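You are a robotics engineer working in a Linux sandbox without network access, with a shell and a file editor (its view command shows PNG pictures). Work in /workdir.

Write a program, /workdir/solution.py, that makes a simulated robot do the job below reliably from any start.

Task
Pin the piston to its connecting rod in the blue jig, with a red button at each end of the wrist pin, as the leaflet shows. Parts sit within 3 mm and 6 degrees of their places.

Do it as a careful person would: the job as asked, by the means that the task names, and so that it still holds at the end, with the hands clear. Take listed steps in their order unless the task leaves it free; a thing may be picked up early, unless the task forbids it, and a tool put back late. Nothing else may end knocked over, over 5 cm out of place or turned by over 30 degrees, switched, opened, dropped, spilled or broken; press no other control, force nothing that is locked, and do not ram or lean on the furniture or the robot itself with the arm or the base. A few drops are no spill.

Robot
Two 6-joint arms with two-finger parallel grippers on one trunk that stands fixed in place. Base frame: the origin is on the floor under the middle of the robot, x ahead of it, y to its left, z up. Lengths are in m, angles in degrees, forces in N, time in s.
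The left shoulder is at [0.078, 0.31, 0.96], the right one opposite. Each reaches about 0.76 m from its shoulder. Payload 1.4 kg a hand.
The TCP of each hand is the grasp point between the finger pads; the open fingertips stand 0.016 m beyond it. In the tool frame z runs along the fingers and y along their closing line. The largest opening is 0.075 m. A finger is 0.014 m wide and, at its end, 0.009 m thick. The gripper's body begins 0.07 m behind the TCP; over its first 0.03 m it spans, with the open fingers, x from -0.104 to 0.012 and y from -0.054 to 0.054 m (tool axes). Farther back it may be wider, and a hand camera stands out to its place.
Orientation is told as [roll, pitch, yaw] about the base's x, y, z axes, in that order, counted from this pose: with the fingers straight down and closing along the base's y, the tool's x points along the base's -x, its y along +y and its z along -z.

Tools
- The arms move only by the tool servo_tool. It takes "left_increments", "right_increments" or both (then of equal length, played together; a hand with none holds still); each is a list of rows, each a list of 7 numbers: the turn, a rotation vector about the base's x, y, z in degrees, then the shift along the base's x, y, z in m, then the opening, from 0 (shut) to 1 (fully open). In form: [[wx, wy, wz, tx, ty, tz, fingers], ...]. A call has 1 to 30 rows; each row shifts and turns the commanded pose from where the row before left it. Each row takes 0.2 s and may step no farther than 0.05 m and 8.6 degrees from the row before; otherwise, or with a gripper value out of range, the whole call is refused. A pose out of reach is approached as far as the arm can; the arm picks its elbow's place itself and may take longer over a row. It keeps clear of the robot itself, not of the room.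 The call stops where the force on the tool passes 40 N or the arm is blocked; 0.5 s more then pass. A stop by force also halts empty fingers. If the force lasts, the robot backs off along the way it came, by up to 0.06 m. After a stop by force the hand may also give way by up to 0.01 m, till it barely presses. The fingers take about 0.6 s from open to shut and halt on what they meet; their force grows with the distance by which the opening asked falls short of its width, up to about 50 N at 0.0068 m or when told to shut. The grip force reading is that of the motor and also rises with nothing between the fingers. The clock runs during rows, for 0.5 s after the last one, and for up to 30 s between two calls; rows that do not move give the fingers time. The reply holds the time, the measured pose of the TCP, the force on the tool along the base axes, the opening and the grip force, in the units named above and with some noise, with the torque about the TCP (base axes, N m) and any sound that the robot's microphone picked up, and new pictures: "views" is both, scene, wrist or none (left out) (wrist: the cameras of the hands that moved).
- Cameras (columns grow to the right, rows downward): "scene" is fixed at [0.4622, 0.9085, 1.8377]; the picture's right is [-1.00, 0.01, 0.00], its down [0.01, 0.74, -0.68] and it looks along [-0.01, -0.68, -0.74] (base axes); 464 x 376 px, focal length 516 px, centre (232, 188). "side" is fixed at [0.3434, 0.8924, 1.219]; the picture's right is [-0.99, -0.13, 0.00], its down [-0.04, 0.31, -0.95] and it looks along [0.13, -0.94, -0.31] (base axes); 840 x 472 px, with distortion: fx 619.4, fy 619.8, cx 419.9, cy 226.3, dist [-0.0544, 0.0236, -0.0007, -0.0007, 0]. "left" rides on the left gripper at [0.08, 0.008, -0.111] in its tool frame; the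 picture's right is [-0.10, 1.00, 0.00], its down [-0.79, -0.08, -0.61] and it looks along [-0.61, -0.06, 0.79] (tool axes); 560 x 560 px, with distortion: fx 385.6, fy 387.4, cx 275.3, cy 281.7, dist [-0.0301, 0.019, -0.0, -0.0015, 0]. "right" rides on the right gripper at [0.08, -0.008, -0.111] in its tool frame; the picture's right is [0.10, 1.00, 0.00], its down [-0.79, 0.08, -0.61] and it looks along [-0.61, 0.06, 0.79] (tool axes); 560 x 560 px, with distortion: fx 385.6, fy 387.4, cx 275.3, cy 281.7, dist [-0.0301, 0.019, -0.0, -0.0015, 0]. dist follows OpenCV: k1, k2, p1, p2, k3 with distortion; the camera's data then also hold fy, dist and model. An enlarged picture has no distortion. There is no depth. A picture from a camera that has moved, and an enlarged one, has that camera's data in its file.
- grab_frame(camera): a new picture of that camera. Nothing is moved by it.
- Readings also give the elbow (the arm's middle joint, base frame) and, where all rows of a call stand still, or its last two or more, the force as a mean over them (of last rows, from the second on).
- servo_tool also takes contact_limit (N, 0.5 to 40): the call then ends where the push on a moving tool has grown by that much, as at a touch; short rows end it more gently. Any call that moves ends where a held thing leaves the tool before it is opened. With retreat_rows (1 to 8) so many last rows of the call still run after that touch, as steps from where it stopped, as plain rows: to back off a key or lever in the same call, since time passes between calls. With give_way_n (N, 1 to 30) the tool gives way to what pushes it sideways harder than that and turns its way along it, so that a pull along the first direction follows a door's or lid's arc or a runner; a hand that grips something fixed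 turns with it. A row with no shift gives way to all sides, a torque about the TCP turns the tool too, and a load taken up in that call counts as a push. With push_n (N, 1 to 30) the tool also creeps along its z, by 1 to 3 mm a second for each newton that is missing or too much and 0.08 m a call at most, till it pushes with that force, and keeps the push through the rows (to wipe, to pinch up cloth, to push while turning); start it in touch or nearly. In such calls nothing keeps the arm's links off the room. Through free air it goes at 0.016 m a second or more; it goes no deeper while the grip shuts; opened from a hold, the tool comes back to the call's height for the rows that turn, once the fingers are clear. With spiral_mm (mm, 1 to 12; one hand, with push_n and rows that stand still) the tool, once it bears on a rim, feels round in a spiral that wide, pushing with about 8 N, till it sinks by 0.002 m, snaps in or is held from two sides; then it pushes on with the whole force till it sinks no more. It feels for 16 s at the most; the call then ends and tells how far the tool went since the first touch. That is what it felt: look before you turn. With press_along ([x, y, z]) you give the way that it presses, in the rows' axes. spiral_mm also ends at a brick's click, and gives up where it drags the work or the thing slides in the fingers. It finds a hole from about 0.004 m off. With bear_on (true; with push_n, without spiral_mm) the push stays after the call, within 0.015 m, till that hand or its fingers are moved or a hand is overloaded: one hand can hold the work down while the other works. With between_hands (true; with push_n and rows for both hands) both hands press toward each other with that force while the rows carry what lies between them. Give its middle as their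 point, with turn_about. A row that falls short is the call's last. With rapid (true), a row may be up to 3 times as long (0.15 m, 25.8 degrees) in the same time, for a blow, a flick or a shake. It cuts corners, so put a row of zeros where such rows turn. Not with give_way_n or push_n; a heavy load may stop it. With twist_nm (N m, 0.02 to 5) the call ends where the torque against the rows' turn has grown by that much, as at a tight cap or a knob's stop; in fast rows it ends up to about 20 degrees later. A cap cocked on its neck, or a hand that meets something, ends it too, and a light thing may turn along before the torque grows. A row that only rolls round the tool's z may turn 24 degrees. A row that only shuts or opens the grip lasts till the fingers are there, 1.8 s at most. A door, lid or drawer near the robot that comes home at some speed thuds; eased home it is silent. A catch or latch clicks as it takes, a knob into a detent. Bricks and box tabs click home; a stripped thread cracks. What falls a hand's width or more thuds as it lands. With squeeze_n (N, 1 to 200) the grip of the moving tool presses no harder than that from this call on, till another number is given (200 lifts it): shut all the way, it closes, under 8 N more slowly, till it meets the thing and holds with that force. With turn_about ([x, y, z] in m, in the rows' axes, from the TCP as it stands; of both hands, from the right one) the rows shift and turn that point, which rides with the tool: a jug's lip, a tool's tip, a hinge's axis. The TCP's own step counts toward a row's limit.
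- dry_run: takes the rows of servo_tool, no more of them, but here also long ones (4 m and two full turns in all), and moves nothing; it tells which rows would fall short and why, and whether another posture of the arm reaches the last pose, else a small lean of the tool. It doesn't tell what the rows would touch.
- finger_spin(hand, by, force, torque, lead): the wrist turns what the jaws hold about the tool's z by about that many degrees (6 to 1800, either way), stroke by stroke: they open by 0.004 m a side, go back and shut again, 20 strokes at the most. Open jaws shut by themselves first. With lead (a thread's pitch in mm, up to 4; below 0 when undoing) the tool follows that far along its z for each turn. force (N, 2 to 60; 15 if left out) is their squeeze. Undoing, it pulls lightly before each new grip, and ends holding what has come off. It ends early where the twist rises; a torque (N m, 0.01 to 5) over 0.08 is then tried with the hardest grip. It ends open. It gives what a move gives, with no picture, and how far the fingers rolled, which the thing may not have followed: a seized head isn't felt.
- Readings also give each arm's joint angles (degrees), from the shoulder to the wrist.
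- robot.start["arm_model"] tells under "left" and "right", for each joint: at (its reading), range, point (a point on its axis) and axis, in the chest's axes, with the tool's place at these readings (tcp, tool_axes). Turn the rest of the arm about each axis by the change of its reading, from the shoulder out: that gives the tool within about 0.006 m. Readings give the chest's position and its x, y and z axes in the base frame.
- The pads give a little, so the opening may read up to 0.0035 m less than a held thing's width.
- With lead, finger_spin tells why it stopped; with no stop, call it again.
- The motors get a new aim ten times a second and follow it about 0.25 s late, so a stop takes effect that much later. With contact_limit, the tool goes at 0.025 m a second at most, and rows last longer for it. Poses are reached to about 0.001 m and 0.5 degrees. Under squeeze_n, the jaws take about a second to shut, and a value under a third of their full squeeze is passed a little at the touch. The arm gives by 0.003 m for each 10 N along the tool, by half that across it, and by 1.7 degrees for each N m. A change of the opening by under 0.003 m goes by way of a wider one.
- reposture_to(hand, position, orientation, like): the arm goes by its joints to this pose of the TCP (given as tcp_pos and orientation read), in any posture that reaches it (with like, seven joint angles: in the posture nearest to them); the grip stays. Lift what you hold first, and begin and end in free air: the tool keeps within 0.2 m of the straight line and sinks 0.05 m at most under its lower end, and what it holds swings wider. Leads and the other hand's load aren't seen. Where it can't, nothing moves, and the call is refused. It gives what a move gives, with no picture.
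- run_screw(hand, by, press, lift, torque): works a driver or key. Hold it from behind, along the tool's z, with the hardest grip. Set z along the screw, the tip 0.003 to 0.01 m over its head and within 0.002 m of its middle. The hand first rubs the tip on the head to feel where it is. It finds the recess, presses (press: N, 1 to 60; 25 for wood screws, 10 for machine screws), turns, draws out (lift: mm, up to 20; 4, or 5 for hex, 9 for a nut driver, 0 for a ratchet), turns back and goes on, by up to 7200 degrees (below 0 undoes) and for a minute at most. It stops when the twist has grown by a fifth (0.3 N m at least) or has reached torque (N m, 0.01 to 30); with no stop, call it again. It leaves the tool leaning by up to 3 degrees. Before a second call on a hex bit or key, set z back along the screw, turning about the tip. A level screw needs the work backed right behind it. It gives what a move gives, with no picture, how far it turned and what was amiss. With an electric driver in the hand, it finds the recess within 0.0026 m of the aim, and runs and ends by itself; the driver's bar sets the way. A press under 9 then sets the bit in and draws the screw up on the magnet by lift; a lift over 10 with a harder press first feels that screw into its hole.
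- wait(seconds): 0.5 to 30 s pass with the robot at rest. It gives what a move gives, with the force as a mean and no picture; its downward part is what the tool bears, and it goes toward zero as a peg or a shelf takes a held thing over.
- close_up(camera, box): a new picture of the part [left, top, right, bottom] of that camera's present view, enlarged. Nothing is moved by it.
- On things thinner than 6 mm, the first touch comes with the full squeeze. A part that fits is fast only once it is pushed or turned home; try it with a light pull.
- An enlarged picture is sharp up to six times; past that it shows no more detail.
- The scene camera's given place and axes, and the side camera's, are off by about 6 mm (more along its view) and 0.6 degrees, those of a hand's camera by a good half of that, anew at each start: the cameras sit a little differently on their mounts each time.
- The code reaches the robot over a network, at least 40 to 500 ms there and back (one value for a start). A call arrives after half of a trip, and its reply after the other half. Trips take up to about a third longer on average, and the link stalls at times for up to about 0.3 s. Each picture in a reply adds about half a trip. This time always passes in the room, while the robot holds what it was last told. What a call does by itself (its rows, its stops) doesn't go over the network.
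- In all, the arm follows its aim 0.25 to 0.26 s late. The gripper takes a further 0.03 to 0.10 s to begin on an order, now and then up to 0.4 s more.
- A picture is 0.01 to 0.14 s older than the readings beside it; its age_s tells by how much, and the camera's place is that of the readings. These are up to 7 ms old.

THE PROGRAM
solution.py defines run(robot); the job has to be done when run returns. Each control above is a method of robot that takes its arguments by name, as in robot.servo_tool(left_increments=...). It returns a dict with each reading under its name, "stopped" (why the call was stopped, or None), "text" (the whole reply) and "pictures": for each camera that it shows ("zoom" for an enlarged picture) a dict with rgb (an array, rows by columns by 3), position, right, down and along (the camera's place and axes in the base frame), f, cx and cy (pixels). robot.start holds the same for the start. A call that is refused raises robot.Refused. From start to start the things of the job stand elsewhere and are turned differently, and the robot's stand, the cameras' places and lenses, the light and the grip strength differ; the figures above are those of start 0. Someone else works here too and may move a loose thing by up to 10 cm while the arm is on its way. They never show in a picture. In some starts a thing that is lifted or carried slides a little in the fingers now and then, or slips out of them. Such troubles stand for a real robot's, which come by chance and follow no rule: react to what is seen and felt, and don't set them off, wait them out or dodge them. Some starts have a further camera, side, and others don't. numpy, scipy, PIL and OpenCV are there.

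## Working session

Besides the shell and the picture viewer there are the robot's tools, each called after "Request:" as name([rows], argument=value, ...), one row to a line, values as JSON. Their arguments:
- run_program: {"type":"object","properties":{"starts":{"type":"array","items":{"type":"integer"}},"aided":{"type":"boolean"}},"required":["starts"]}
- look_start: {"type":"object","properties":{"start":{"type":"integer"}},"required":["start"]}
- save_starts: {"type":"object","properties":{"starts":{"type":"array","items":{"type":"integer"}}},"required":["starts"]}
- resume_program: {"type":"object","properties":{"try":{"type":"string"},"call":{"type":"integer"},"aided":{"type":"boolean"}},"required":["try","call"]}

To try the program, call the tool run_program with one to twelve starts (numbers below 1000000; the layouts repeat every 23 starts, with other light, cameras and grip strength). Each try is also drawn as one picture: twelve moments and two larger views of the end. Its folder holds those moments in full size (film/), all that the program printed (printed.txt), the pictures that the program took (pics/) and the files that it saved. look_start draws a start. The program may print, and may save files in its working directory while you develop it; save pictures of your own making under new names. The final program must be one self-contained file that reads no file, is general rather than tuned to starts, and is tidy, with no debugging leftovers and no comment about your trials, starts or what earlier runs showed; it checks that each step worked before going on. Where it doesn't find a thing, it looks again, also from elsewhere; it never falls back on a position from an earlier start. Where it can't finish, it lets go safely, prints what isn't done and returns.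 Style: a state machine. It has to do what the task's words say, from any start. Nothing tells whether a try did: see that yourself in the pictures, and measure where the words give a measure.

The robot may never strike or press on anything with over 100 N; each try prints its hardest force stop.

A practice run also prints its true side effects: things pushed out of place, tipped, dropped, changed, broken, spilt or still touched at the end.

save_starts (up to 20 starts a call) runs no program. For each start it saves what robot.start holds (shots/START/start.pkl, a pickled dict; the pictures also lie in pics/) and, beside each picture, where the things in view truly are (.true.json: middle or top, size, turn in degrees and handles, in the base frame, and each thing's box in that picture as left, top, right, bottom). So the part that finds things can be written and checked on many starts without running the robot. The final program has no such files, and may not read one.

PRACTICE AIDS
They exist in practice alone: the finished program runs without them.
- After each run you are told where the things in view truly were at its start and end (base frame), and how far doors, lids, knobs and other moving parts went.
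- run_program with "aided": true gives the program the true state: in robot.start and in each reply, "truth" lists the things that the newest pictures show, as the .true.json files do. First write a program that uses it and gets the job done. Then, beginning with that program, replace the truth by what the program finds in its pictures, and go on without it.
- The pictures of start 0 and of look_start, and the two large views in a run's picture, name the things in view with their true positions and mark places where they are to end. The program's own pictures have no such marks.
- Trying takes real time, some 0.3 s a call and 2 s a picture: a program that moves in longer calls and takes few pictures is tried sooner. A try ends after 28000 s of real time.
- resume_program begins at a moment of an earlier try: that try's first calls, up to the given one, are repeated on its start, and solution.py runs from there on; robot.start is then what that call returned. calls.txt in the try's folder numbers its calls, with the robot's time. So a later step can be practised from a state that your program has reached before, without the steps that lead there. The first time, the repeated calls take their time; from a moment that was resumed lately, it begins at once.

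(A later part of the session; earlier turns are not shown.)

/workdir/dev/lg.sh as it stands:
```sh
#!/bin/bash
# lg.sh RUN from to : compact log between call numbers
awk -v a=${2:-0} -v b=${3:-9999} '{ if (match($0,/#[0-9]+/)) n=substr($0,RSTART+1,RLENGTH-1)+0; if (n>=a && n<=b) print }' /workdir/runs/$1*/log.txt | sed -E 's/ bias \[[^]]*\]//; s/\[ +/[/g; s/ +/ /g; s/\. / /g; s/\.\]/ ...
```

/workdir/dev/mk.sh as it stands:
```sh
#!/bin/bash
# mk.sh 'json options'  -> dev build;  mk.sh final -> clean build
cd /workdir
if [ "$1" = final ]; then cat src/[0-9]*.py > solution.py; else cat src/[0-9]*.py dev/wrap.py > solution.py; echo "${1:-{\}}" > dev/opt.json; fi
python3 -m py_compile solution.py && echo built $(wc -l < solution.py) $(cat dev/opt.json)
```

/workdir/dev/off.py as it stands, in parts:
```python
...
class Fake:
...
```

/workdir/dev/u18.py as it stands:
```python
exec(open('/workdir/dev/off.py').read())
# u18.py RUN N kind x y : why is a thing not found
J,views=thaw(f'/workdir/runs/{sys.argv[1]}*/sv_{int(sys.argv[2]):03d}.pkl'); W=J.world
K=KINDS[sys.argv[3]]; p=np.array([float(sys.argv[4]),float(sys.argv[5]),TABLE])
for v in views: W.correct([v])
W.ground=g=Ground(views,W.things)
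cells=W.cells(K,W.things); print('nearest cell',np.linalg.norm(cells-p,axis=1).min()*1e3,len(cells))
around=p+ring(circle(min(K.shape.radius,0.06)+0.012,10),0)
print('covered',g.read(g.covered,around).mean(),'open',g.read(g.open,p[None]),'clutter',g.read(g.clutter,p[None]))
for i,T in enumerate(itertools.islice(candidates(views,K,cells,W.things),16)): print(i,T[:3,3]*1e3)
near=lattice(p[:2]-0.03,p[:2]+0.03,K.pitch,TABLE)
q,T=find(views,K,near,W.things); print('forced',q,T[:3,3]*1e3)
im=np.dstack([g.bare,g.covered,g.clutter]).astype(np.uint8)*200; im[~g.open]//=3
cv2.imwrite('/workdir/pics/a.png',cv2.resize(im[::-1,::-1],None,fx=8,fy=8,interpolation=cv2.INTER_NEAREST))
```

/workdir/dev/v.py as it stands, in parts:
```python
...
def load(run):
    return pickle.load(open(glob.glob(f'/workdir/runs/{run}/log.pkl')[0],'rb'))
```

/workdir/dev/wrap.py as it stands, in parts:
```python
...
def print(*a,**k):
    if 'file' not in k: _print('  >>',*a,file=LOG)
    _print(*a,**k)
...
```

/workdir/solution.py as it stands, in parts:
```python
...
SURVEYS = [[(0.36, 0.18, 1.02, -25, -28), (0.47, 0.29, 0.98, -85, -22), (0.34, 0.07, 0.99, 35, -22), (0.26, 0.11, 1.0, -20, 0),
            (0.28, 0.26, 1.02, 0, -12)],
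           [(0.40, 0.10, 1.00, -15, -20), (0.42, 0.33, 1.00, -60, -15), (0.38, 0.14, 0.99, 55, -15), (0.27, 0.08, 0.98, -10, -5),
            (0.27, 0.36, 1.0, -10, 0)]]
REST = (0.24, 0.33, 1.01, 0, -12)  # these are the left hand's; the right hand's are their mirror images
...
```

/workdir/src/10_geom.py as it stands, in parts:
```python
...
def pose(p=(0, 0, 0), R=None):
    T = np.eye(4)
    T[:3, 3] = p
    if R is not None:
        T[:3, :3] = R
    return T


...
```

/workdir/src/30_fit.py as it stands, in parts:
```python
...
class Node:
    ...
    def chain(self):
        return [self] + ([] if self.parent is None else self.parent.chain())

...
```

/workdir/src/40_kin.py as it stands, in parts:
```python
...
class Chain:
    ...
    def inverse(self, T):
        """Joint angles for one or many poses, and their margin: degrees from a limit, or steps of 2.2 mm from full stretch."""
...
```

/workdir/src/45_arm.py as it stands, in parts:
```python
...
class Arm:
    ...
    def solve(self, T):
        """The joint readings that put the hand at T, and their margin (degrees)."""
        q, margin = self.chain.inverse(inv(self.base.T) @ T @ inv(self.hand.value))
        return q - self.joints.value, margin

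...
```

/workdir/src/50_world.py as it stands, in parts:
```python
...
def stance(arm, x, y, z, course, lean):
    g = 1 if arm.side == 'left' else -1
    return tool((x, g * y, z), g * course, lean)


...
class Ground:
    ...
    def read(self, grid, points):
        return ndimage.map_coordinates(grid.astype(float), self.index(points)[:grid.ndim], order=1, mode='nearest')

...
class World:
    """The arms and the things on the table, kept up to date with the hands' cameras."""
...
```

```bash
cd /workdir && cat src/35_find.py; cat dev/wrap.py
```

```text
# ---------------------------------------------------------------- finding things

class Kind:
    """A sort of thing: how it looks, how it can rest on a level surface, and the turns that leave it unchanged."""

    def __init__(self, name, shape, colour, probes, rests, pitch, twins=(np.eye(3),), levels=(), weight=0.0, balance=0.0):
        self.name, self.shape, self.colour, self.pitch = name, shape, colour, pitch * MM
        self.levels, self.weight, self.balance = levels, weight, balance * MM * X
        self.probes = np.array(probes, float) * MM
        self.rests = np.array([turn(Z, yaw) @ R for R, yaws in rests for yaw in yaws])
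        self.heights = np.array([self.height(R) for R in self.rests])
        self.twins = np.array([pose(R=R) for R in twins])
        self.alike = np.einsum('aij,bik,tkj->abt', self.rests, self.rests, np.array(twins), optimize=True).max(2) > 2.8
        self.template = functools.cache(self.template)

    def height(self, R):
        return -(self.shape.corners @ R[2]).min()

    def template(self, key, count=56):
        """Points on the edges that show from the direction key, and the edges' directions."""
        S, sight = self.shape, unit(np.array(key, float))
        camera = Node(pose(S.middle + 0.4 * sight, swing(Z, -sight)))
        blank = {'rgb': np.empty((1200, 1200, 0)), 'f': 800, 'cx': 600, 'cy': 600}
        outline = Outline(View(blank, camera), Node(pose(), S), most=3 * count)
        chosen, room = [], np.full(len(outline), np.inf)
        for _ in range(count):
            chosen.append(np.argmax(np.minimum(room, 999) * np.where(S.drawn[outline.edge], 0.7, 1)))
            room = np.minimum(room, np.linalg.norm(outline.pixels - outline.pixels[chosen[-1]], axis=1))
        return outline.local[chosen], unit(S.b - S.a)[outline.edge[chosen]]


def match_tile(view, kind, cells):
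    """How well each way of resting on each of some neighbouring cells fits the view's edges and colours."""
    middle, lift = cells.mean(0), kind.heights[:, None, None] * Z
    sight = unit(view.camera.p - middle - lift[:, 0] - kind.rests @ kind.shape.middle)
    keys = np.rint(5 * np.einsum('kij,ki->kj', kind.rests, sight)).astype(int)
    points, tangents = np.array([kind.template(tuple(key)) for key in keys]).swapaxes(0, 1) @ kind.rests.swapaxes(1, 2)
    pixels = view.project(middle + lift + points)
    normals = (view.project(middle + lift + points + MM * tangents) - pixels)[..., ::-1] * [1, -1]
    probes = view.project(middle + lift + kind.probes @ kind.rests.swapaxes(1, 2))
    anchor = middle + kind.heights.mean() * Z
    centre, places = view.project(anchor), view.project(cells - middle + anchor)
    depth = (cells - middle + anchor - view.camera.p) @ view.camera.T[:3, 2]
    level = int(np.clip(np.rint(0.65 * kind.pitch * view.f / depth.mean()), 2, 8))

    def carried(template):
        scale = (depth.mean() / depth).astype(np.float32)[:, None, None, None]
        return places.astype(np.float32)[:, None, None] + scale * (template - centre).astype(np.float32)

    return view.evidence(level, carried(pixels), normals).mean(2) + 0.4 * view.sample(view.colour(kind.colour), carried(probes)).mean(2)


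def halo(view, kind, centres):
    """How much of its own colour would surround a thing at each of these places."""
    around = ring(circle(1.3 * kind.shape.radius, 12), 0) @ view.camera.T[:3, :3].T
    return view.sample(view.colour(kind.colour), view.project(centres[:, None] + around)).mean(1)


def candidates(views, kind, cells, screens):
    """Resting poses on the cells (points on the surfaces that things may lie on), the likeliest first."""
    core, views = cells + kind.heights.mean() * Z, [view.without(screens) for view in views]
    seen = np.array([view.sees(core, screens) for view in views])
    tones = np.array([view.sample(view.colour(kind.colour), view.project(core)) for view in views])
    likely = (seen * tones).sum(0) > 0.3 * np.maximum(seen.sum(0), 1)
    if kind.colour == 'red':
        halos = np.array([halo(view, kind, core[likely]) for view in views])
        likely[likely] = (seen[:, likely] * halos).sum(0) < 0.25 * seen[:, likely].sum(0)
    cells, seen = cells[likely], seen[:, likely]
    tiles = np.unique(np.floor(cells[:, :2] / 0.06), axis=0, return_inverse=True)[1].ravel()
    score = np.zeros((len(cells), len(kind.rests)))
    for tile in range(tiles.max(initial=-1) + 1):
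        inside = np.flatnonzero(tiles == tile)
        weight = np.full(len(inside), 0.6)
        for i in np.argsort(-seen[:, inside].mean(1) + 0.5 * np.array([np.linalg.norm(v.camera.p - cells[inside[0]]) for v in views]))[:4]:
            shown = seen[i, inside]
            if shown.any():
                score[inside[shown]] += match_tile(views[i], kind, cells[inside[shown]])
                weight += shown
        score[inside] /= weight[:, None]
    while score.max(initial=0) > 0:
        i, rest = np.unravel_index(score.argmax(), score.shape)
        yield pose(cells[i] + kind.heights[rest] * Z, kind.rests[rest])
        apart = np.linalg.norm(cells - cells[i], axis=1)
        score[np.ix_(apart < 1.9 * kind.pitch, kind.alike[rest])] = 0
        score[apart < 0.04] -= 0.01


def hue(views, body, kind, screens):
    """The share of the body's probe points that show its colour."""
    points = apply(body.T, kind.probes)
    values = np.concatenate([view.sample(view.colour(kind.colour), view.project(points[view.sees(points, screens)])) for view in views])
    return float(values.mean()) if len(values) else 0.0


def find(views, kind, cells, screens=(), doubt=spread([4, 4, 3], 6), count=16):
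    """The quality and the pose of the best match for a thing of this kind. The cameras are taken as right."""
    best = 0.0, None
    for tried, T in enumerate(itertools.islice(candidates(views, kind, cells, screens), count)):
        if best[0] > 0.72 - 0.01 * tried:
            break
        body, belief = Node(T, kind.shape), Belief()
        belief.reset(body, doubt)
        near = sorted(views, key=lambda v: np.linalg.norm(v.camera.p - body.p) - v.sees(apply(T, kind.probes), screens).mean())[:4]
        outlines = belief.fit(near, [body], screens)
        quality = agreement(outlines, 0.2) * min(1, 0.5 + hue(near, body, kind, screens))
        best = max(best, (quality, body.T), key=lambda match: match[0])
    return best


def lattice(low, high, pitch, z):
    axes = [np.arange(a, b + pitch / 2, pitch) for a, b in zip(low, high)]
    return np.stack(np.meshgrid(*axes, [z], indexing='ij'), -1).reshape(-1, 3)


def yaws(period, step):
    return np.arange(0, period, step)


FLAT, FLIP = np.eye(3), turn(X, 180)
ROUND = [turn(Z, spin) @ R for R in (FLAT, FLIP) for spin in yaws(360, 15)]
JIG = Kind('jig', jig_shape(), 'blue', [(x, y, 12) for x in (10, 45, 80) for y in (-45, 45)] + [(x, y, 50) for x in (130, 205) for y in (-30, 30)],
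           [(FLAT, yaws(360, 5))], 10, levels=(12.2, 51.4))
CRADLE = Kind('cradle', cradle_shape(), 'grey', [(x, y, 8) for x in (-36, 20) for y in (-48, 0, 48)], [(FLAT, yaws(360, 6))], 6, levels=(9,))
STRIP = Kind('strip', strip_shape(), 'grey', [(x, y, 8) for x in (-52, -20, 20, 52) for y in (-11, 11)], [(FLAT, yaws(180, 5))], 5, levels=(7.6,))
PISTON = Kind('piston', piston_shape(), 'grey', [(x, *yz) for x in (-30, 5) for yz in circle(35, 4)],
              [(turn(X, roll), yaws(360, 12)) for roll in yaws(180, 18)] + [(turn(Y, tilt), yaws(180, 12)) for tilt in (-90, 90)],
              8, [FLAT, FLIP], weight=4.8, balance=-16)
ROD = Kind('rod', rod_shape(), 'grey', [(x, 0, 7) for x in (22, 45, 70, 95, 110)] + [(145, y, 12) for y in (-36, 36)],
           [(FLAT, yaws(360, 4))], 6, [FLAT, FLIP], weight=5.6, balance=105)
PIN = Kind('pin', plug_shape(11.7, 31.5, 1.5, 7.5), 'mirror', [(0, 0, z) for z in (-24, -12, 0, 12, 24)], [(FLAT, [0]), (turn(Y, 90), yaws(180, 10))], 4, ROUND, weight=1.2)
BUTTON = Kind('button', plug_shape(11.6, 9, 1.2, 2.5), 'red', [(*xy, 0) for xy in circle(7, 4)],
              [(FLAT, [0]), (turn(Y, 90), yaws(180, 15)), (turn(Y, 27), yaws(360, 30))], 3, ROUND, weight=0.15)


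# ================================================================ development only
import pickle, json, os, time, traceback, io
cv2.setNumThreads(1)
np.set_printoptions(precision=1, suppress=True, linewidth=200)
U6=np.array([1e3,1e3,1e3,57.3,57.3,57.3])
OPT=json.load(open('/workdir/dev/opt.json'))
T0=time.time()
LOG=open('log.txt','w',buffering=1)
def log(*a): print(*a,file=LOG)
class Proxy:
    all_truth=[]
    def __init__(s,robot): s.r,s.start,s.n,s.Refused,s.truth,s.t=robot,robot.start,0,robot.Refused,[],0
    def __getattr__(s,name):
        f=getattr(s.r,name)
        def call(**kw):
            s.n+=1; rep=f(**kw); s.t=rep.get('t',s.t); s.last=rep
            if rep.get('pictures') and 'truth' in rep: s.truth=s.truth[-12:]+[(s.n,t) for t in rep['truth']]; s.all_truth.append((s.n,rep['truth']))
            if rep.get('stopped') or 'sound' in rep and rep['sound']: log('   !!',s.n,rep.get('stopped'),rep.get('sound'))
            if name in ('servo_tool','wait'):
                odd=[l for l in rep['text'].split('\n') if l and not l.startswith(('t:','left_','right_','chest','left joints allow','stops so far','right joints allow','truth'))]
                if odd: log('   TEXT',s.n,' | '.join(odd)[:400])
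            return rep
        return call
KINDS={k.name:k for k in (JIG,CRADLE,STRIP,PISTON,ROD,PIN,BUTTON)}
class Pk(pickle.Pickler):
    def persistent_id(s,o):
        if isinstance(o,Proxy): return ('robot',)
        if isinstance(o,Kind): return ('kind',o.name)
        if isinstance(o,Step): return ('step',STEPS.index(o))
        if isinstance(o,Shape):
            for k in KINDS.values():
                if k.shape is o: return ('shape',k.name)
        if isinstance(o,type) and globals().get(o.__name__) is o and o.__module__==Job.__module__: return ('class',o.__name__)
        if isinstance(o,functools._lru_cache_wrapper): return ('fwd',)
class Un(pickle.Unpickler):
    def persistent_load(s,p):
        return {'robot':lambda:s.robot,'kind':lambda n:KINDS[n],'shape':lambda n:KINDS[n].shape,'class':lambda n:globals()[n],'fwd':lambda:None,'step':lambda i:STEPS[i]}[p[0]](*p[1:])
def thaw(path,robot):
    u=Un(open(path,'rb')); u.robot=robot; job,state,n=u.load()
    robot.start=pickle.load(open(os.path.dirname(path)+'/start.pkl','rb')); robot.n=n
    for a in job.world.arms: a.joints.forward=functools.lru_cache(maxsize=32)(a.chain.forward)
    fresh=Job(robot)
    for k,v in fresh.__dict__.items(): job.__dict__.setdefault(k,v)
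    if isinstance(job.setbacks,int): job.setbacks=[0]*6
    for t in job.world.things: t.__dict__.setdefault('missing',False)
    if job.world.ground: job.world.ground.__dict__.setdefault('wall',REGION[0, 1] + CELL * ((job.world.ground.bare.sum(0) > 5).argmax() - 0.5))
    for k,v in fresh.world.__dict__.items(): job.world.__dict__.setdefault(k,v)
    for a,b in zip(job.world.arms,fresh.world.arms):
        for k,v in b.__dict__.items(): a.__dict__.setdefault(k,v)
    return job,state
def overlay(view,things,extra=()):
    im=view.rgb.copy()
    for b in (*things,*extra):
        o=Outline(view,b,things,500)
        for u in np.rint(o.pixels).astype(int): im[u[1],u[0]]=(0,255,0) if b in things else (255,255,0)
    return im
def true_err(W,b):
    R=W.robot; c=apply(b.T,[{PISTON:-0.0085,ROD:0.0835}.get(b.kind,0),0,0]); ts=[np.array(x['centre']) for n,x in R.truth if n>=R.n-1 and x['name'].endswith(b.kind.name)]
    return min((c-x for x in ts),key=np.linalg.norm)*1e3 if ts else None
def wrapm(cls,name):
    def deco(f):
        old=getattr(cls,name); g=lambda s,*a,**k: f(old,s,*a,**k); g.__name__=name; setattr(cls,name,g)
    return deco
def save_views(W,views,tag=''):
    for i,v in enumerate(views): cv2.imwrite(f'v{W.robot.n:03d}_{i}{tag}.jpg',overlay(v,W.things,[a.hand for a in W.arms if a.camera is v.camera])[::-1,::-1,::-1],[1,88])
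def keep_look(W,views,tag='lk'):
    raw=[v.rgb for v in views]; mem=[v.memory for v in views]
    for v in views: v.rgb,v.memory,v.unexplained=cv2.imencode('.png',v.rgb)[1],{},None
    with open(f'{tag}_{W.robot.n:03d}.pkl','wb') as f: Pk(f).dump(((JOB,views),None,W.robot.n))
    for v,r,m in zip(views,raw,mem): v.rgb,v.memory,v.unexplained=r,m,np.ones(r.shape[:2],np.float32)
@wrapm(World,'look')
def _(old,W,*views):
    keep_look(W,views); t=time.time(); lost=old(W,*views); save_views(W,views)
    log(f'  look #{W.robot.n} {time.time()-t:.1f}s',' '.join(f'{b.kind.name[:3]}{b.quality:.2f}/{b.shown:.1f}' for b in W.things if getattr(b,'shown',0)>0.05),'LOST '+str([b.kind.name for b in lost]) if lost else '',
        *(['err',true_err(W,JOB.part)] if W.robot.truth and JOB.part else []))
    return lost
@wrapm(World,'take_stock')
def _(old,W,views):
    keep_look(W,views,'sv'); t=time.time()
    try: old(W,views)
    finally: save_views(W,views,'s')
    log(f'  stock {time.time()-t:.0f}s',*[f'{b.kind.name} {b.p*1e3} up{angle(b.T[:3,2],Z):.0f};' for b in W.things])
@wrapm(Job,'offset')
def _(old,J,step,part):
    r=old(J,step,part); log(f'    offset depth {r[0]*1e3:.1f} (mouth {step.mouth*1e3:.0f}) aside {r[1]*1e3} tilt {r[2]:.1f}'); return r
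def tell(T):
    z=T[:3,2]; return '(%.2f %.2f lean %.0f to %.0f%s)'%(T[0,3],T[1,3],angle(z,-Z),heading(z),'' if T[2,0]<0 else ' back')
@wrapm(Planner,'route')
def _(old,P,*a,**k):
    t=time.time(); legs=old(P,*a,**k); log(f'  route {time.time()-t:.1f}s',' | '.join(f'{a.side[0]} w{g.width:.0f} {tell(A@g.T)}->{tell(B@g.T)}' for a,g,A,B in legs)); return legs
@wrapm(Planner,'way')
def _(old,P,arm,q):
    t=time.time(); r=old(P,arm,q); log(f'  way {arm.side[0]} {time.time()-t:.1f}s to {tell(arm.pose_at(q))} n{len(r[0])} lack {r[1]*1e3:.0f}'); return r
@wrapm(Arm,'follow')
def _(old,A,st,*a,**k):
    T=A.pose_at(st[-1]); g0=gap(A.hand.T,T)*U6
    try: old(A,st,*a,**k)
    finally:
        g=gap(A.hand.T,T)*U6; f=k.get('force')
        log(f'  move #{A.robot.n} {A.side[0]} want {g0[:3]} left {g[:3]} {np.linalg.norm(g[3:]):.1f}d bias {np.degrees(A.bias)} F {A.force}',*(['push',np.array(f,float)] if f is not None else []),f'w{A.width:.1f}')
        DATA.write(json.dumps([A.side,A.q.tolist(),A.aim.tolist(),f is not None,A.held.kind.name if A.bearing else None,A.held.value.tolist() if A.bearing else None,A.force.tolist(),A.robot.last[A.side+'_torque']])+'\n')
DATA=open('moves.txt','w',buffering=1)
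@wrapm(Job,'attempt')
def _(old,J,state):
    R=J.world.robot; log(f'== {state.__name__} #{R.n} t={R.t:.0f} cpu={time.process_time():.0f} step {len(J.fitted)}')
    with open(f'cp_{R.n}.pkl','wb') as f: Pk(f).dump((J,state.__name__,R.n))
    if [state.__name__,len(J.fitted)]==OPT.get('stop') or max(J.setbacks)>=OPT.get('setbacks',99) or time.time()-T0>OPT.get('minutes',999)*60: return None
    return old(J,state)
_print=print
def print(*a,**k):
    if 'file' not in k: _print('  >>',*a,file=LOG)
    _print(*a,**k)
def run(robot):
    global JOB
    R=Proxy(robot)
    try:
        if OPT.get('resume'): JOB,state=thaw(OPT['resume'],R)
        else: JOB,state=Job(R),'survey'
        pickle.dump(R.start,open('start.pkl','wb'))
        if OPT.get('script'): exec(open(OPT['script']).read(),globals())
        else: JOB.run(getattr(JOB,OPT.get('state') or state))
    except Exception: log(traceback.format_exc()); _print(traceback.format_exc()[-600:])
    json.dump(R.all_truth,open('truth.json','w')); log('end',R.n,R.t,time.process_time())
```

```bash
cd /workdir && export OMP_NUM_THREADS=1 && dev/mk.sh '{"setbacks":6,"minutes":100}' && cat dev/u15.py && (timeout 300 python3 dev/u18.py 036_start150 72 piston 0.586 0.228 | tail -20) ; timeout 300 python3 dev/u15.py 036_start143 313 323 326
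```

```text
built 2164 {"setbacks":6,"minutes":100}
exec(open('/workdir/dev/off.py').read())
# replay looks: u15.py RUN N...
ims=[]
for n in sys.argv[2:]:
    J,views=thaw(f'/workdir/runs/{sys.argv[1]}*/lk_{int(n):03d}.pkl'); W=J.world; t=time.time(); v0=J.part.value
    lost=W.look(*views)
    os_=[o for o in (Outline(v,J.part,W.things) for v in views) if len(o)>8]
    for o in os_: o.search(3*o.grain)
    print(n,f'{time.time()-t:.1f}s',[b.kind.name for b in lost],' '.join(f'{b.kind.name[:3]}{b.quality:.2f}/{b.shown:.1f}' for b in W.things if b.shown>0.05),f'part {agreement(os_):.2f}',gap(v0,J.part.value)*U6)
    ims+=[draw(v,W.things,W.things)[::-1,::-1] for v in views]
sheet(ims,3,size=520)
nearest cell 2.8284271247455055 8046
covered 0.2339357964874978 open [0.] clutter [1.]
0 [584.    234.    783.265]
1 [592.    234.    780.972]
2 [720. 498. 781.]
3 [736.    354.    780.972]
4 [576.    234.    780.992]
5 [736.    354.    781.516]
6 [720. 490. 781.]
7 [584. 226. 781.]
8 [736. 362. 781.]
9 [680.     98.    781.516]
10 [584.    234.    783.265]
11 [744. 370. 781.]
12 [680.     58.    780.992]
13 [712. 482. 781.]
14 [696.    274.    780.992]
15 [680.     98.    780.992]
forced 0.7203313264739104 [585.363 237.687 779.749]
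313 8.9s [] rod0.81/0.2 pin0.44/1.6 pis0.81/1.0 part 0.51 [-7.127 -0.899  6.662  0.833 -8.592  0.759]
323 1.0s [] rod0.82/0.2 pin0.67/1.5 pis0.81/1.0 part 0.67 [-0.145 -0.086  1.104  0.876  2.056  0.22 ]
326 5.3s ['pin'] rod0.82/0.2 pin0.57/1.3 pis0.80/1.1 part 0.52 [0. 0. 0. 0. 0. 0.]
```

```bash
cd /workdir && W=200 dev/lg.sh 036_start143 300 345 | head -120
```

```text
 move #301 l want [205.5 135.6 146.5] left [-0.1 2.7 1.9] 0.8d F [-2.7 -0.4 -2.5] w22.2
 way r 0.1s to (0.28 0.02 lean 48 to 15) n1 lack 0
 move #303 r want [40.5 346.1 -3.5] left [-0.4 0.4 -0.2] 0.3d F [0.1 0.1 0.5] w74.7
 look #305 1.3s jig0.76/0.5 rod0.75/0.9 cra0.68/0.4 pin0.69/1.5 pis0.76/0.9 err [-11.6 5.1 -1 ]
 look #307 0.7s rod0.82/0.2 pin0.71/1.3 pis0.81/0.8 err [-11.5 4.6 -0.7]
 offset depth 123.0 (mouth 82) aside [3.6 -2.4 0 ] tilt 2.4
 move #308 l want [2.9 5.9 -29.7] left [1.2 2 1 ] 0.2d F [2.7 0.8 -1.1] w22.2
 look #310 1.1s rod0.82/0.2 pin0.65/1.5 pis0.80/1.0 err [-11.2 2.5 -2.5]
 offset depth 91.2 (mouth 82) aside [1.7 -0.4 0 ] tilt 2.3
 move #311 l want [-0.9 3.7 2 ] left [1.3 -0.9 -0.1] 0.2d F [-0.9 0.1 -0.4] w22.2
 look #313 6.9s rod0.81/0.2 pin0.44/1.6 pis0.81/1.0 err [-9.7 -3.4 3 ]
 offset depth 99.0 (mouth 82) aside [10.2 1.7 0 ] tilt 8.2
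 move #315 l want [0.5 2.7 -2.5] left [-1.2 0.7 -0.4] 0.6d F [-3.1 0.7 -2.2] w22.2
 look #317 1.9s rod0.82/0.2 pin0.65/1.5 pis0.81/1.2 err [-11 6.1 -1 ]
 offset depth 91.8 (mouth 82) aside [-14.9 1.3 0 ] tilt 3.3
 move #318 l want [-0.4 -11.7 1.4] left [0 1.9 -2 ] 0.2d F [2.5 2.3 -0.5] w22.2
 look #320 0.9s rod0.82/0.2 pin0.68/1.5 pis0.81/1.0 err [-10.6 2.9 -1.8]
 offset depth 93.8 (mouth 82) aside [1.8 0.8 0 ] tilt 2.1
 move #321 l want [-1.4 3.8 -0.6] left [3.8 1.7 0.9] 0.7d F [-0.9 0.4 -1.4] w22.2
 look #323 1.1s rod0.82/0.2 pin0.67/1.5 pis0.81/1.0 err [-10.7 2.3 -1.2]
 offset depth 92.4 (mouth 82) aside [2.6 -3.6 0 ] tilt 2.4
== enter #323 t=1138 cpu=256 step 3
 move #324 l want [2.1 4.5 -6.2] left [0 1.1 -0.9] 0.5d F [1.1 -0.6 -1.9] w22.2
 look #326 4.2s rod0.82/0.2 pin0.57/1.3 pis0.80/1.1 LOST ['pin'] err [-10.2 1.4 -0.7]
 >> Setback: the pin is not where it was expected.
== recover #326 t=1145 cpu=261 step 3
 offset depth 87.4 (mouth 82) aside [1 0.7 0 ] tilt 0.4
 move #328 l want [-2.8 10.8 16.6] left [0.6 0.2 0.3] 0.2d F [0.8 0.7 -0.9] w22.2
== carry #328 t=1156 cpu=261 step 3
 look #329 0.5s rod0.65/0.1 pin0.65/0.8 pis0.76/0.1 err [-11.2 3.7 -1.2]
 route 0.7s l w22 (0.55 0.10 lean 68 to -76)->(0.55 0.09 lean 64 to -74)
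== present #329 t=1156 cpu=262 step 3
 way l 0.0s to (0.55 0.09 lean 64 to -74) n1 lack 0
 move #330 l want [2.7 -13.6 20 ] left [0.5 -0.7 0.1] 0.4d F [-0.2 0.7 -0.9] w22.2
 way r 0.1s to (0.51 -0.04 lean 48 to 75) n1 lack 0
 move #332 r want [233.9 -59.5 -64.5] left [0.6 -3.6 3.5] 0.7d F [-1.3 -0.2 -0.2] w74.7
 look #334 1.0s jig0.82/0.1 str0.81/0.2 rod0.81/0.3 cra0.76/1.0 pin0.69/1.6 pis0.73/0.9 err [-11.7 7 -0.7]
 look #336 0.6s rod0.81/0.1 pin0.71/1.3 pis0.81/0.8 err [-11.4 7.7 -0.7]
 offset depth 123.2 (mouth 82) aside [-7.1 -1.5 0 ] tilt 3.8
 move #338 l want [-0.3 -3.7 -30 ] left [0.5 2.6 -0.5] 0.2d F [-0.3 0.1 -2 ] w22.2
 look #340 0.7s rod0.82/0.1 pin0.70/1.6 pis0.79/1.0 err [-11.1 6.8 -0.9]
 offset depth 93.9 (mouth 82) aside [2.1 -0.6 0 ] tilt 0.4
== enter #340 t=1187 cpu=265 step 3
 move #341 l want [0.3 1.7 -7.3] left [0.6 0.3 0.3] 0.1d F [-1.6 0.4 -2.5] w22.2
 look #343 0.7s rod0.83/0.1 pin0.70/1.6 pis0.79/1.0 err [-11.8 7.2 -0.6]
 offset depth 86.3 (mouth 82) aside [0.7 -0.2 0 ] tilt 0.3
 move #344 l want [0.1 0.4 -5.6] left [0.2 -0.6 4.7] 0.6d F [-0.5 -0.6 -1.7] push [0 0 -1.5] w22.2
```

View /workdir/pics/a.png

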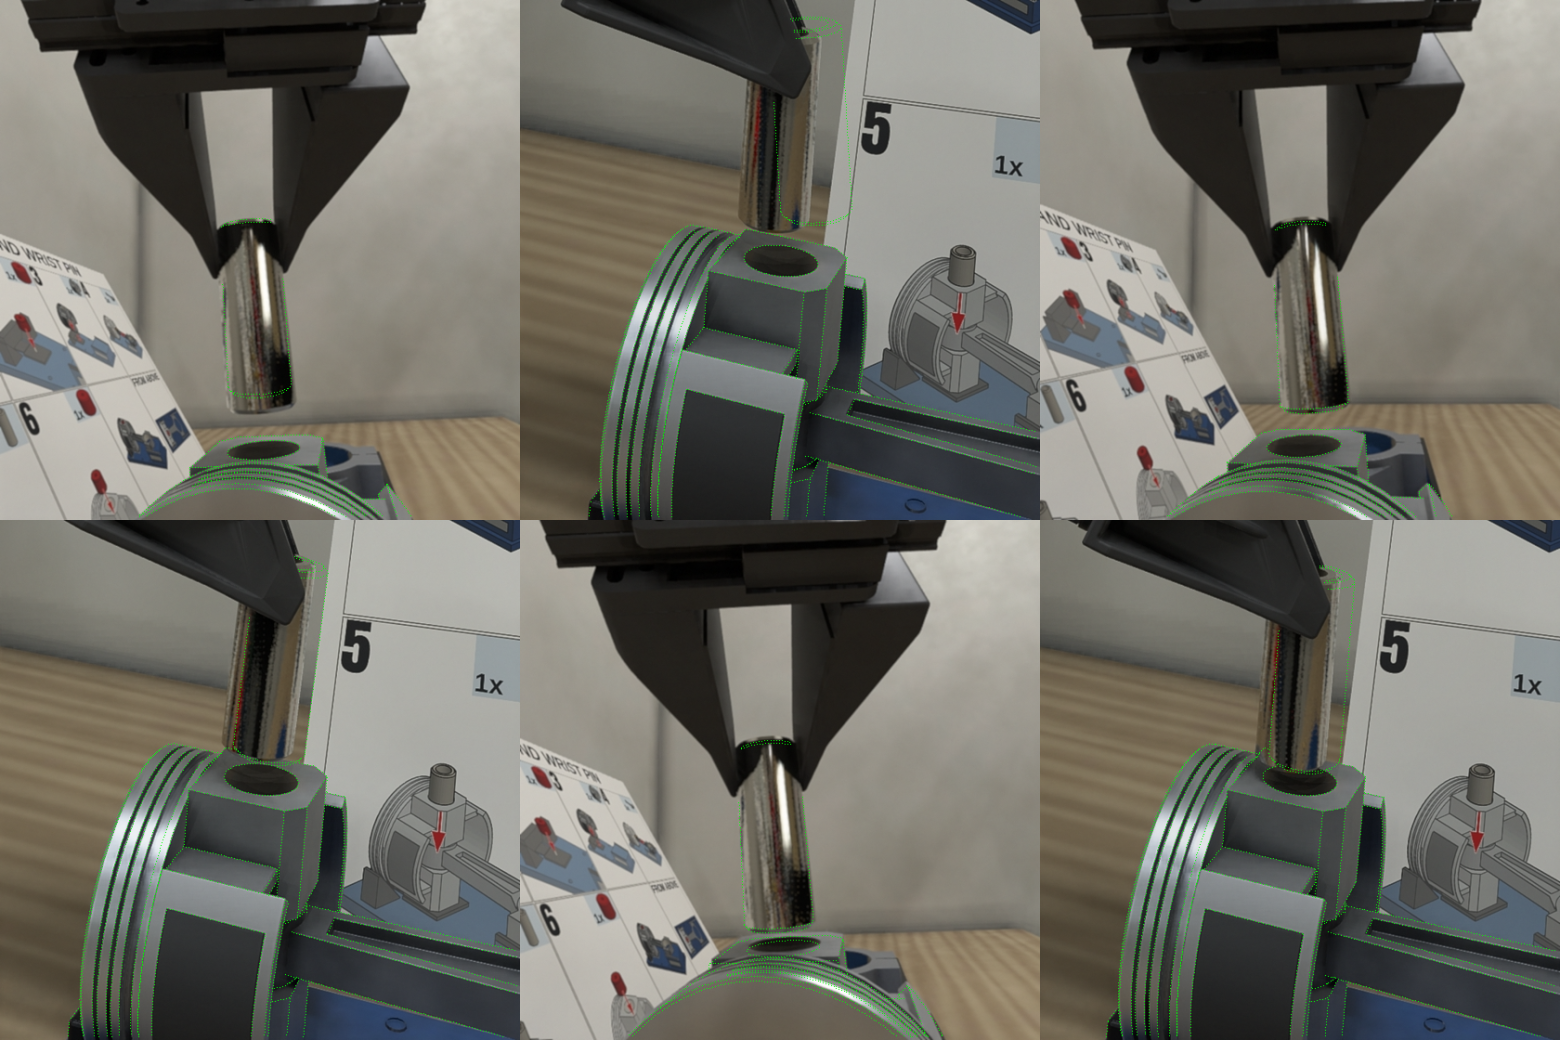

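```bash
cd /workdir && cat dev/ed.py && cat dev/off.py && cat dev/w1.py && grep -h "out of reach" runs/03[4-6]*/log.txt | head -5 && head -5 runs/036_start143/calls.txt | cut -c1-300
```

```text
def sub(p,*pairs):
    p='/workdir/'+p; s=open(p).read()
    for a,b in zip(pairs[::2],pairs[1::2]):
        assert a in s,(p,a)
        s=s.replace(a,b)
    open(p,'w').write(s)
exec(open('/workdir/dev/v.py').read())
cv2.setNumThreads(1)
KINDS={k.name:k for k in (JIG,CRADLE,STRIP,PISTON,ROD,PIN,BUTTON)}
class Fake:
    n=0; truth=[]
    def __init__(s,st=None): s.start=st
    def grab_frame(s,camera): return s.rep
class Un(pickle.Unpickler):
    def persistent_load(s,p):
        return {'robot':lambda:s.robot,'kind':lambda n:KINDS[n],'shape':lambda n:KINDS[n].shape,'class':lambda n:globals()[n],'fwd':lambda:None,'step':lambda i:STEPS[i]}[p[0]](*p[1:])
def thaw(path):
    path=glob.glob(path)[0]
    u=Un(open(path,'rb')); u.robot=Fake(pickle.load(open(os.path.dirname(path)+'/start.pkl','rb'))); o,state,n=u.load()
    job,views=o if isinstance(o,tuple) else (o,[])
    for a in job.world.arms:
        a.joints.forward=functools.lru_cache(maxsize=32)(a.chain.forward)
    for nd in job.world.belief.nodes+[x for v in views for x in [v.camera,*v.screens]]:
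        for c in nd.chain():
            if isinstance(c,Joints): c.forward=c.owner.forward
    for v in views: v.rgb=cv2.imdecode(v.rgb,1); v.unexplained=np.ones(v.rgb.shape[:2],np.float32)
    fresh=Job(u.robot)
    for k,v in fresh.__dict__.items(): job.__dict__.setdefault(k,v)
    for k,v in fresh.world.__dict__.items(): job.world.__dict__.setdefault(k,v)
    return job,views
def survey_data(n,which=0):
    """world, views, truth for start n"""
    if n<104:
        st,shots,LL,RL=load(f'01[45]_start{n}'); R=Fake(st); W=World(R); views=[]
        for cam,qL,qR,rL,rR,rep in shots[-8:]:
            W.arms[0].read(rL); W.arms[1].read(rR); R.rep=rep; views.append(W.snapshot(W.arms[cam=='right']))
        tr=[t for s in shots for t in s[-1]['truth']]
    else:
        d=sorted(glob.glob(f'/workdir/runs/*_start{n}/sv_*.pkl'))[0].rsplit('/',1)[0]
        job,views=thaw(sorted(glob.glob(d+'/sv_*.pkl'))[which]); W=job.world
        tr=[t for _,ts in json.load(open(d+'/truth.json')) for t in ts]
    return W,views,list({(t['name'],tuple(np.round(t['centre'],2))):t for t in tr}.values())
def terr(b,truth):
    c=apply(b.T,[{PISTON:-0.0085,ROD:0.0835}.get(b.kind,0),0,0]); ts=[np.array(x['centre']) for x in truth if x['name'].endswith(b.kind.name)]
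    return min((c-x for x in ts),key=np.linalg.norm)*1e3 if ts else None
def save_stage(W,views,truth,name):
    pickle.dump(([(b.kind.name,b.T) for b in W.things],[(cv2.imencode('.png',v.rgb)[1],v.f,v.centre,v.tint,v.camera.T,[(s.T,s.shape.centres,s.shape.radii) if isinstance(s.shape,Balls) else (s.T,) for s in v.screens]) for v in views],truth),open(f'/workdir/dev/sv/{name}.pkl','wb'))
ST=None
def load_stage(name):
    global ST
    ST=ST or pickle.load(open('/workdir/runs/032_start104/start.pkl','rb'))
    th,vs,truth=pickle.load(open(f'/workdir/dev/sv/{name}.pkl','rb')); W=World(Fake(ST))
    for k,T in th: W.add(KINDS[k],T)
    views=[View({'rgb':cv2.imdecode(im,1),'f':f,'cx':c[0]+.5,'cy':c[1]+.5},Node(T),[Node(s[0],Balls(np.c_[s[1],s[2]]) if len(s)>1 else hand_shape(75.0)) for s in sc],tint) for im,f,c,tint,T,sc in vs]
    return W,views,truth
exec(open('/workdir/dev/v.py').read())
class Fake:
    def __init__(s,st): s.start=st
ST=load('014_start100')[0]
KINDS={k.name:k for k in (JIG,CRADLE,STRIP,PISTON,ROD,PIN,BUTTON)}
def saved(n):
    W=World(Fake(ST)); th,g=pickle.load(open(f'/workdir/dev/world_{n}.pkl','rb'))
    for name,T in th: W.add(KINDS[name],T)
    W.ground=Ground.__new__(Ground); W.ground.__dict__=g; g.setdefault('wall',REGION[0, 1] + CELL * ((g['bare'].sum(0) > 5).argmax() - 0.5))
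    return W
def tell(T):
    z=T[:3,2]; return '%.0f%s'%(angle(z,-Z),'' if T[2,0]<0 else 'h')
if __name__=='__main__':
  for n in map(int,sys.argv[1:]):
    W=saved(n); P=Planner(W); J=W.jig.T; print('\n',n,n%23,J[:2,3].round(2),end='')
    B=W.all(BUTTON)
    for things,z,entry,dz in ((B[:1],24,20*Z,0),(W.all(PISTON),64.8,25*Z,0),(W.all(ROD),63.7,50*X,0),(W.all(PIN),64.5,45*Z,40),(B[1:],105,10*Z,13)):
        if not things: continue
        th=things[0]; t=time.time()
        try:
            legs=P.route(th,J@pose((z+dz)*MM*Z),J[:3,:3]@entry*MM)
            print('  ',th.kind.name[:3],'%.0fs'%(time.time()-t),' | '.join(f'{a.side[0]} w{g.width:.0f} {tell(A@g.T)}>{tell(Bp@g.T)}' for a,g,A,Bp in legs),flush=True,end=';')
        except Setback as e: print('  ',th.kind.name,'%.1fs'%(time.time()-t),e,th.p)
        th.value=J@pose(z*MM*Z)
   TEXT 204 right hand out of reach, approached as far as the arm can: row 1 (row 1: joint 4 at its end (1 is at the shoulder); short by 0.0 m and 0.0 degrees)
  >> Setback: the right arm was stopped: out of reach.
1 3.1 s servo_tool
2 9.7 s servo_tool
3 13.7 s servo_tool
4 20.3 s servo_tool
5 21.5 s servo_tool
```

```bash
cd /workdir && cat dev/v.py; grep -l "out of reach" runs/03[4-6]*/log.txt; f=$(grep -l "out of reach" runs/03[4-6]*/log.txt | head -1); grep -B8 -A6 "TEXT 204" $f | cut -c1-220
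cat > dev/x1.py <<'E'
exec(open('/workdir/dev/off.py').read())
for run in sorted(glob.glob('/workdir/runs/036_*')):
    st=pickle.load(open(run+'/start.pkl','rb'))
    W=World(Fake(st))
    for a in W.arms:
        T=pose(st[a.side+'_tcp_pos'],Rotation.from_euler('xyz',st[a.side+'_orientation'],degrees=True).as_matrix()@np.diag([-1.,1,-1]))
        q=a.chain.inverse(T)[0]
        print(run[-3:],a.side,np.degrees(q-np.radians(st[a.side+'_joint angles'])[a.chain.live]).round(2).tolist(), [[round(float(a.solve(stance(a,*s))[1]),1) for s in S] for S in SURVEYS+[[REST]]])
E
python3 dev/x1.py
```

```text
import pickle, glob, json, sys, time, os
from PIL import Image
for _f in sorted(glob.glob('/workdir/src/[0-9]*.py')):
    exec(compile(open(_f).read(), _f, 'exec'))
np.set_printoptions(precision=3, suppress=True, linewidth=170)
U6=np.array([1e3,1e3,1e3,57.3,57.3,57.3])
def campose(pic):
    return pose(pic['position'],square_up(np.c_[pic['right'],pic['down'],pic['along']]))
def draw(view, bodies, screens=(), k=1.0, col=(0,255,0), crop=None, im=None):
    if im is None: im=cv2.resize(view.rgb,None,fx=k,fy=k,interpolation=cv2.INTER_CUBIC)
    for b in bodies:
        o=Outline(view,b,screens,1500)
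        for u in (o.pixels+0.5)*k-0.5: im[int(round(u[1])),int(round(u[0]))]=col
    return im
def sheet(ims, cols, out='/workdir/pics/a.png', size=None):
    if size: ims=[cv2.resize(i,None,fx=size/max(i.shape),fy=size/max(i.shape),interpolation=cv2.INTER_AREA) for i in ims]
    w=max(i.shape[1] for i in ims); h=max(i.shape[0] for i in ims)
    W=np.zeros((h*((len(ims)+cols-1)//cols),w*cols,3),np.uint8)
    for n,i in enumerate(ims): W[h*(n//cols):h*(n//cols)+i.shape[0],w*(n%cols):w*(n%cols)+i.shape[1]]=i
    Image.fromarray(W).save(out)
def grid(view, k=1.6, step=50):
    im=cv2.resize(view.rgb,None,fx=k,fy=k,interpolation=cv2.INTER_CUBIC)
    for u in range(0,view.size[0],step):
        for v in range(0,view.size[1],step): cv2.drawMarker(im,(int(u*k),int(v*k)),(255,255,0),0,5)
        cv2.putText(im,str(u),(int(u*k),12),0,0.4,(255,255,0))
    for v in range(0,view.size[1],step): cv2.putText(im,str(v),(0,int(v*k)),0,0.4,(255,255,0))
    return im
def ortho(view, T, x0,x1,y0,y1,z,res=0.25):
    xs,ys=np.meshgrid(np.arange(x0,x1,res),np.arange(y1,y0,-res))
    im=view.sample(view.rgb,view.project(apply(T,np.stack([xs,ys,0*xs+z],-1)*MM))).copy()
    for x in range(int(np.ceil(x0/10))*10,int(x1),10):
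        for y in range(int(np.ceil(y0/10))*10,int(y1),10): cv2.drawMarker(im,(int((x-x0)/res),int((y1-y)/res)),(255,255,0),0,3)
        if x%20==0: cv2.putText(im,str(x),(int((x-x0)/res),10),0,0.35,(255,255,0))
    for y in range(int(np.ceil(y0/20))*20,int(y1),20): cv2.putText(im,str(y),(0,int((y1-y)/res)),0,0.35,(255,255,0))
    return im
def load(run):
    return pickle.load(open(glob.glob(f'/workdir/runs/{run}/log.pkl')[0],'rb'))
runs/036_start150/log.txt
  move #195 l want [ 18.8 151.2  18.5] left [0.1 0.4 0.7] 0.3d bias [-0.5 -0.3  0.2 -0.3 -0.5 -0.4] F [-1.9 -0.5 -2.5] w75.0
  way l 0.0s to (0.24 0.33 lean 12 to -0) n1 lack 0
  move #197 l want [-40.3  70.1  -9.5] left [ 0.4  0.7 -0.1] 0.3d bias [-0.5 -0.1  0.1 -0.2 -0.5 -0.5] F [-0.5 -0.2 -0.1] w75.0
  way r 0.1s to (0.36 -0.18 lean 28 to 25) n1 lack 0
  move #199 r want [119.  150.9   8.3] left [-0.1 -1.8  2.7] 0.5d bias [-0.1  0.   0.  -0.   0.5 -0.2] F [-0.8 -0.1  0.4] w74.9
  way r 0.1s to (0.47 -0.29 lean 22 to 85) n1 lack 0
  move #202 r want [ 109.8 -111.9  -36.9] left [-5.5 -0.1  2.9] 1.0d bias [-0.1 -0.2 -0.2  0.5  0.2 -0.3] F [ 3.4 -0.4  2.7] w74.9
  way r 0.2s to (0.34 -0.07 lean 22 to -35) n1 lack 0
   TEXT 204 right hand out of reach, approached as far as the arm can: row 1 (row 1: joint 4 at its end (1 is at the shoulder); short by 0.0 m and 0.0 degrees)
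  move #204 r want [-135.1  218.9   13.1] left [-132.   219.1   15.1] 120.0d bias [-0.3 -0.2 -0.3  0.5  0.2 -0.4] F [ 9.7 -0.4  3.6] w74.9
  >> Setback: the right arm was stopped: out of reach.
== recover #204 t=859 cpu=213 step 1
== survey #204 t=859 cpu=213 step 1
  way r 0.1s to (0.24 -0.33 lean 12 to -0) n1 lack 0
  move #206 r want [-232.   -40.9   35.1] left [ 1.9 -1.7 -2.6] 0.0d bias [-0.5  0.1 -0.  -0.1  0.1 -0.5] F [-0.2  0.4 -0.9] w74.9
138 left [0.01, -0.35, 0.12, 0.26, 0.02, 0.1] [[32.9, 4.1, 11.4, 7.1, 13.1], [23.9, 10.2, 8.1, 14.9, 7.9], [12.8]]
138 right [0.18, 0.07, -0.1, 0.03, 0.04, 0.17] [[32.9, 4.1, 11.4, 7.1, 13.2], [23.9, 10.2, 8.1, 14.9, 7.9], [12.8]]
140 left [-0.03, -0.2, 0.22, -0.07, 0.0, 0.08] [[32.9, 4.2, 11.6, 7.2, 13.2], [24.0, 10.3, 8.3, 15.0, 8.0], [12.9]]
140 right [0.11, -0.13, -0.02, 0.14, 0.09, 0.11] [[33.0, 4.4, 11.5, 7.2, 13.2], [24.0, 10.4, 8.2, 15.0, 8.0], [12.9]]
143 left [0.06, -0.11, 0.1, 0.04, 0.19, 0.07] [[32.8, 4.0, 11.4, 7.1, 13.1], [23.8, 10.2, 8.0, 14.9, 7.9], [12.8]]
143 right [0.1, -0.04, -0.01, 0.04, 0.14, -0.0] [[32.9, 4.1, 11.4, 7.1, 13.1], [23.8, 10.2, 8.0, 14.9, 7.9], [12.8]]
144 left [-0.13, 0.19, -0.15, -0.04, -0.07, -0.24] [[32.7, 3.9, 11.5, 7.0, 13.1], [23.8, 10.0, 8.1, 14.9, 7.8], [12.7]]
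144 right [0.24, -0.04, 0.11, -0.04, -0.01, 0.24] [[32.8, 4.1, 11.2, 6.9, 13.1], [23.7, 10.2, 7.8, 14.7, 7.8], [12.7]]
150 left [-0.01, -0.06, 0.37, -0.26, -0.08, -0.02] [[33.2, 4.6, 11.8, 7.5, 13.5], [24.3, 10.6, 8.5, 15.3, 8.3], [13.2]]
150 right [-0.01, -0.0, 0.24, -0.21, -0.05, 0.0] [[33.3, 4.6, 11.8, 7.5, 13.5], [24.3, 10.7, 8.5, 15.3, 8.3], [13.2]]
154 left [0.02, 0.06, -0.34, 0.24, 0.01, 0.02] [[32.9, 4.2, 11.4, 7.1, 13.2], [23.9, 10.3, 8.0, 14.9, 7.9], [12.8]]
154 right [-0.1, -0.3, 0.31, 0.11, 0.04, -0.1] [[32.8, 4.2, 11.5, 7.1, 13.1], [23.9, 10.2, 8.1, 14.9, 7.9], [12.8]]
```

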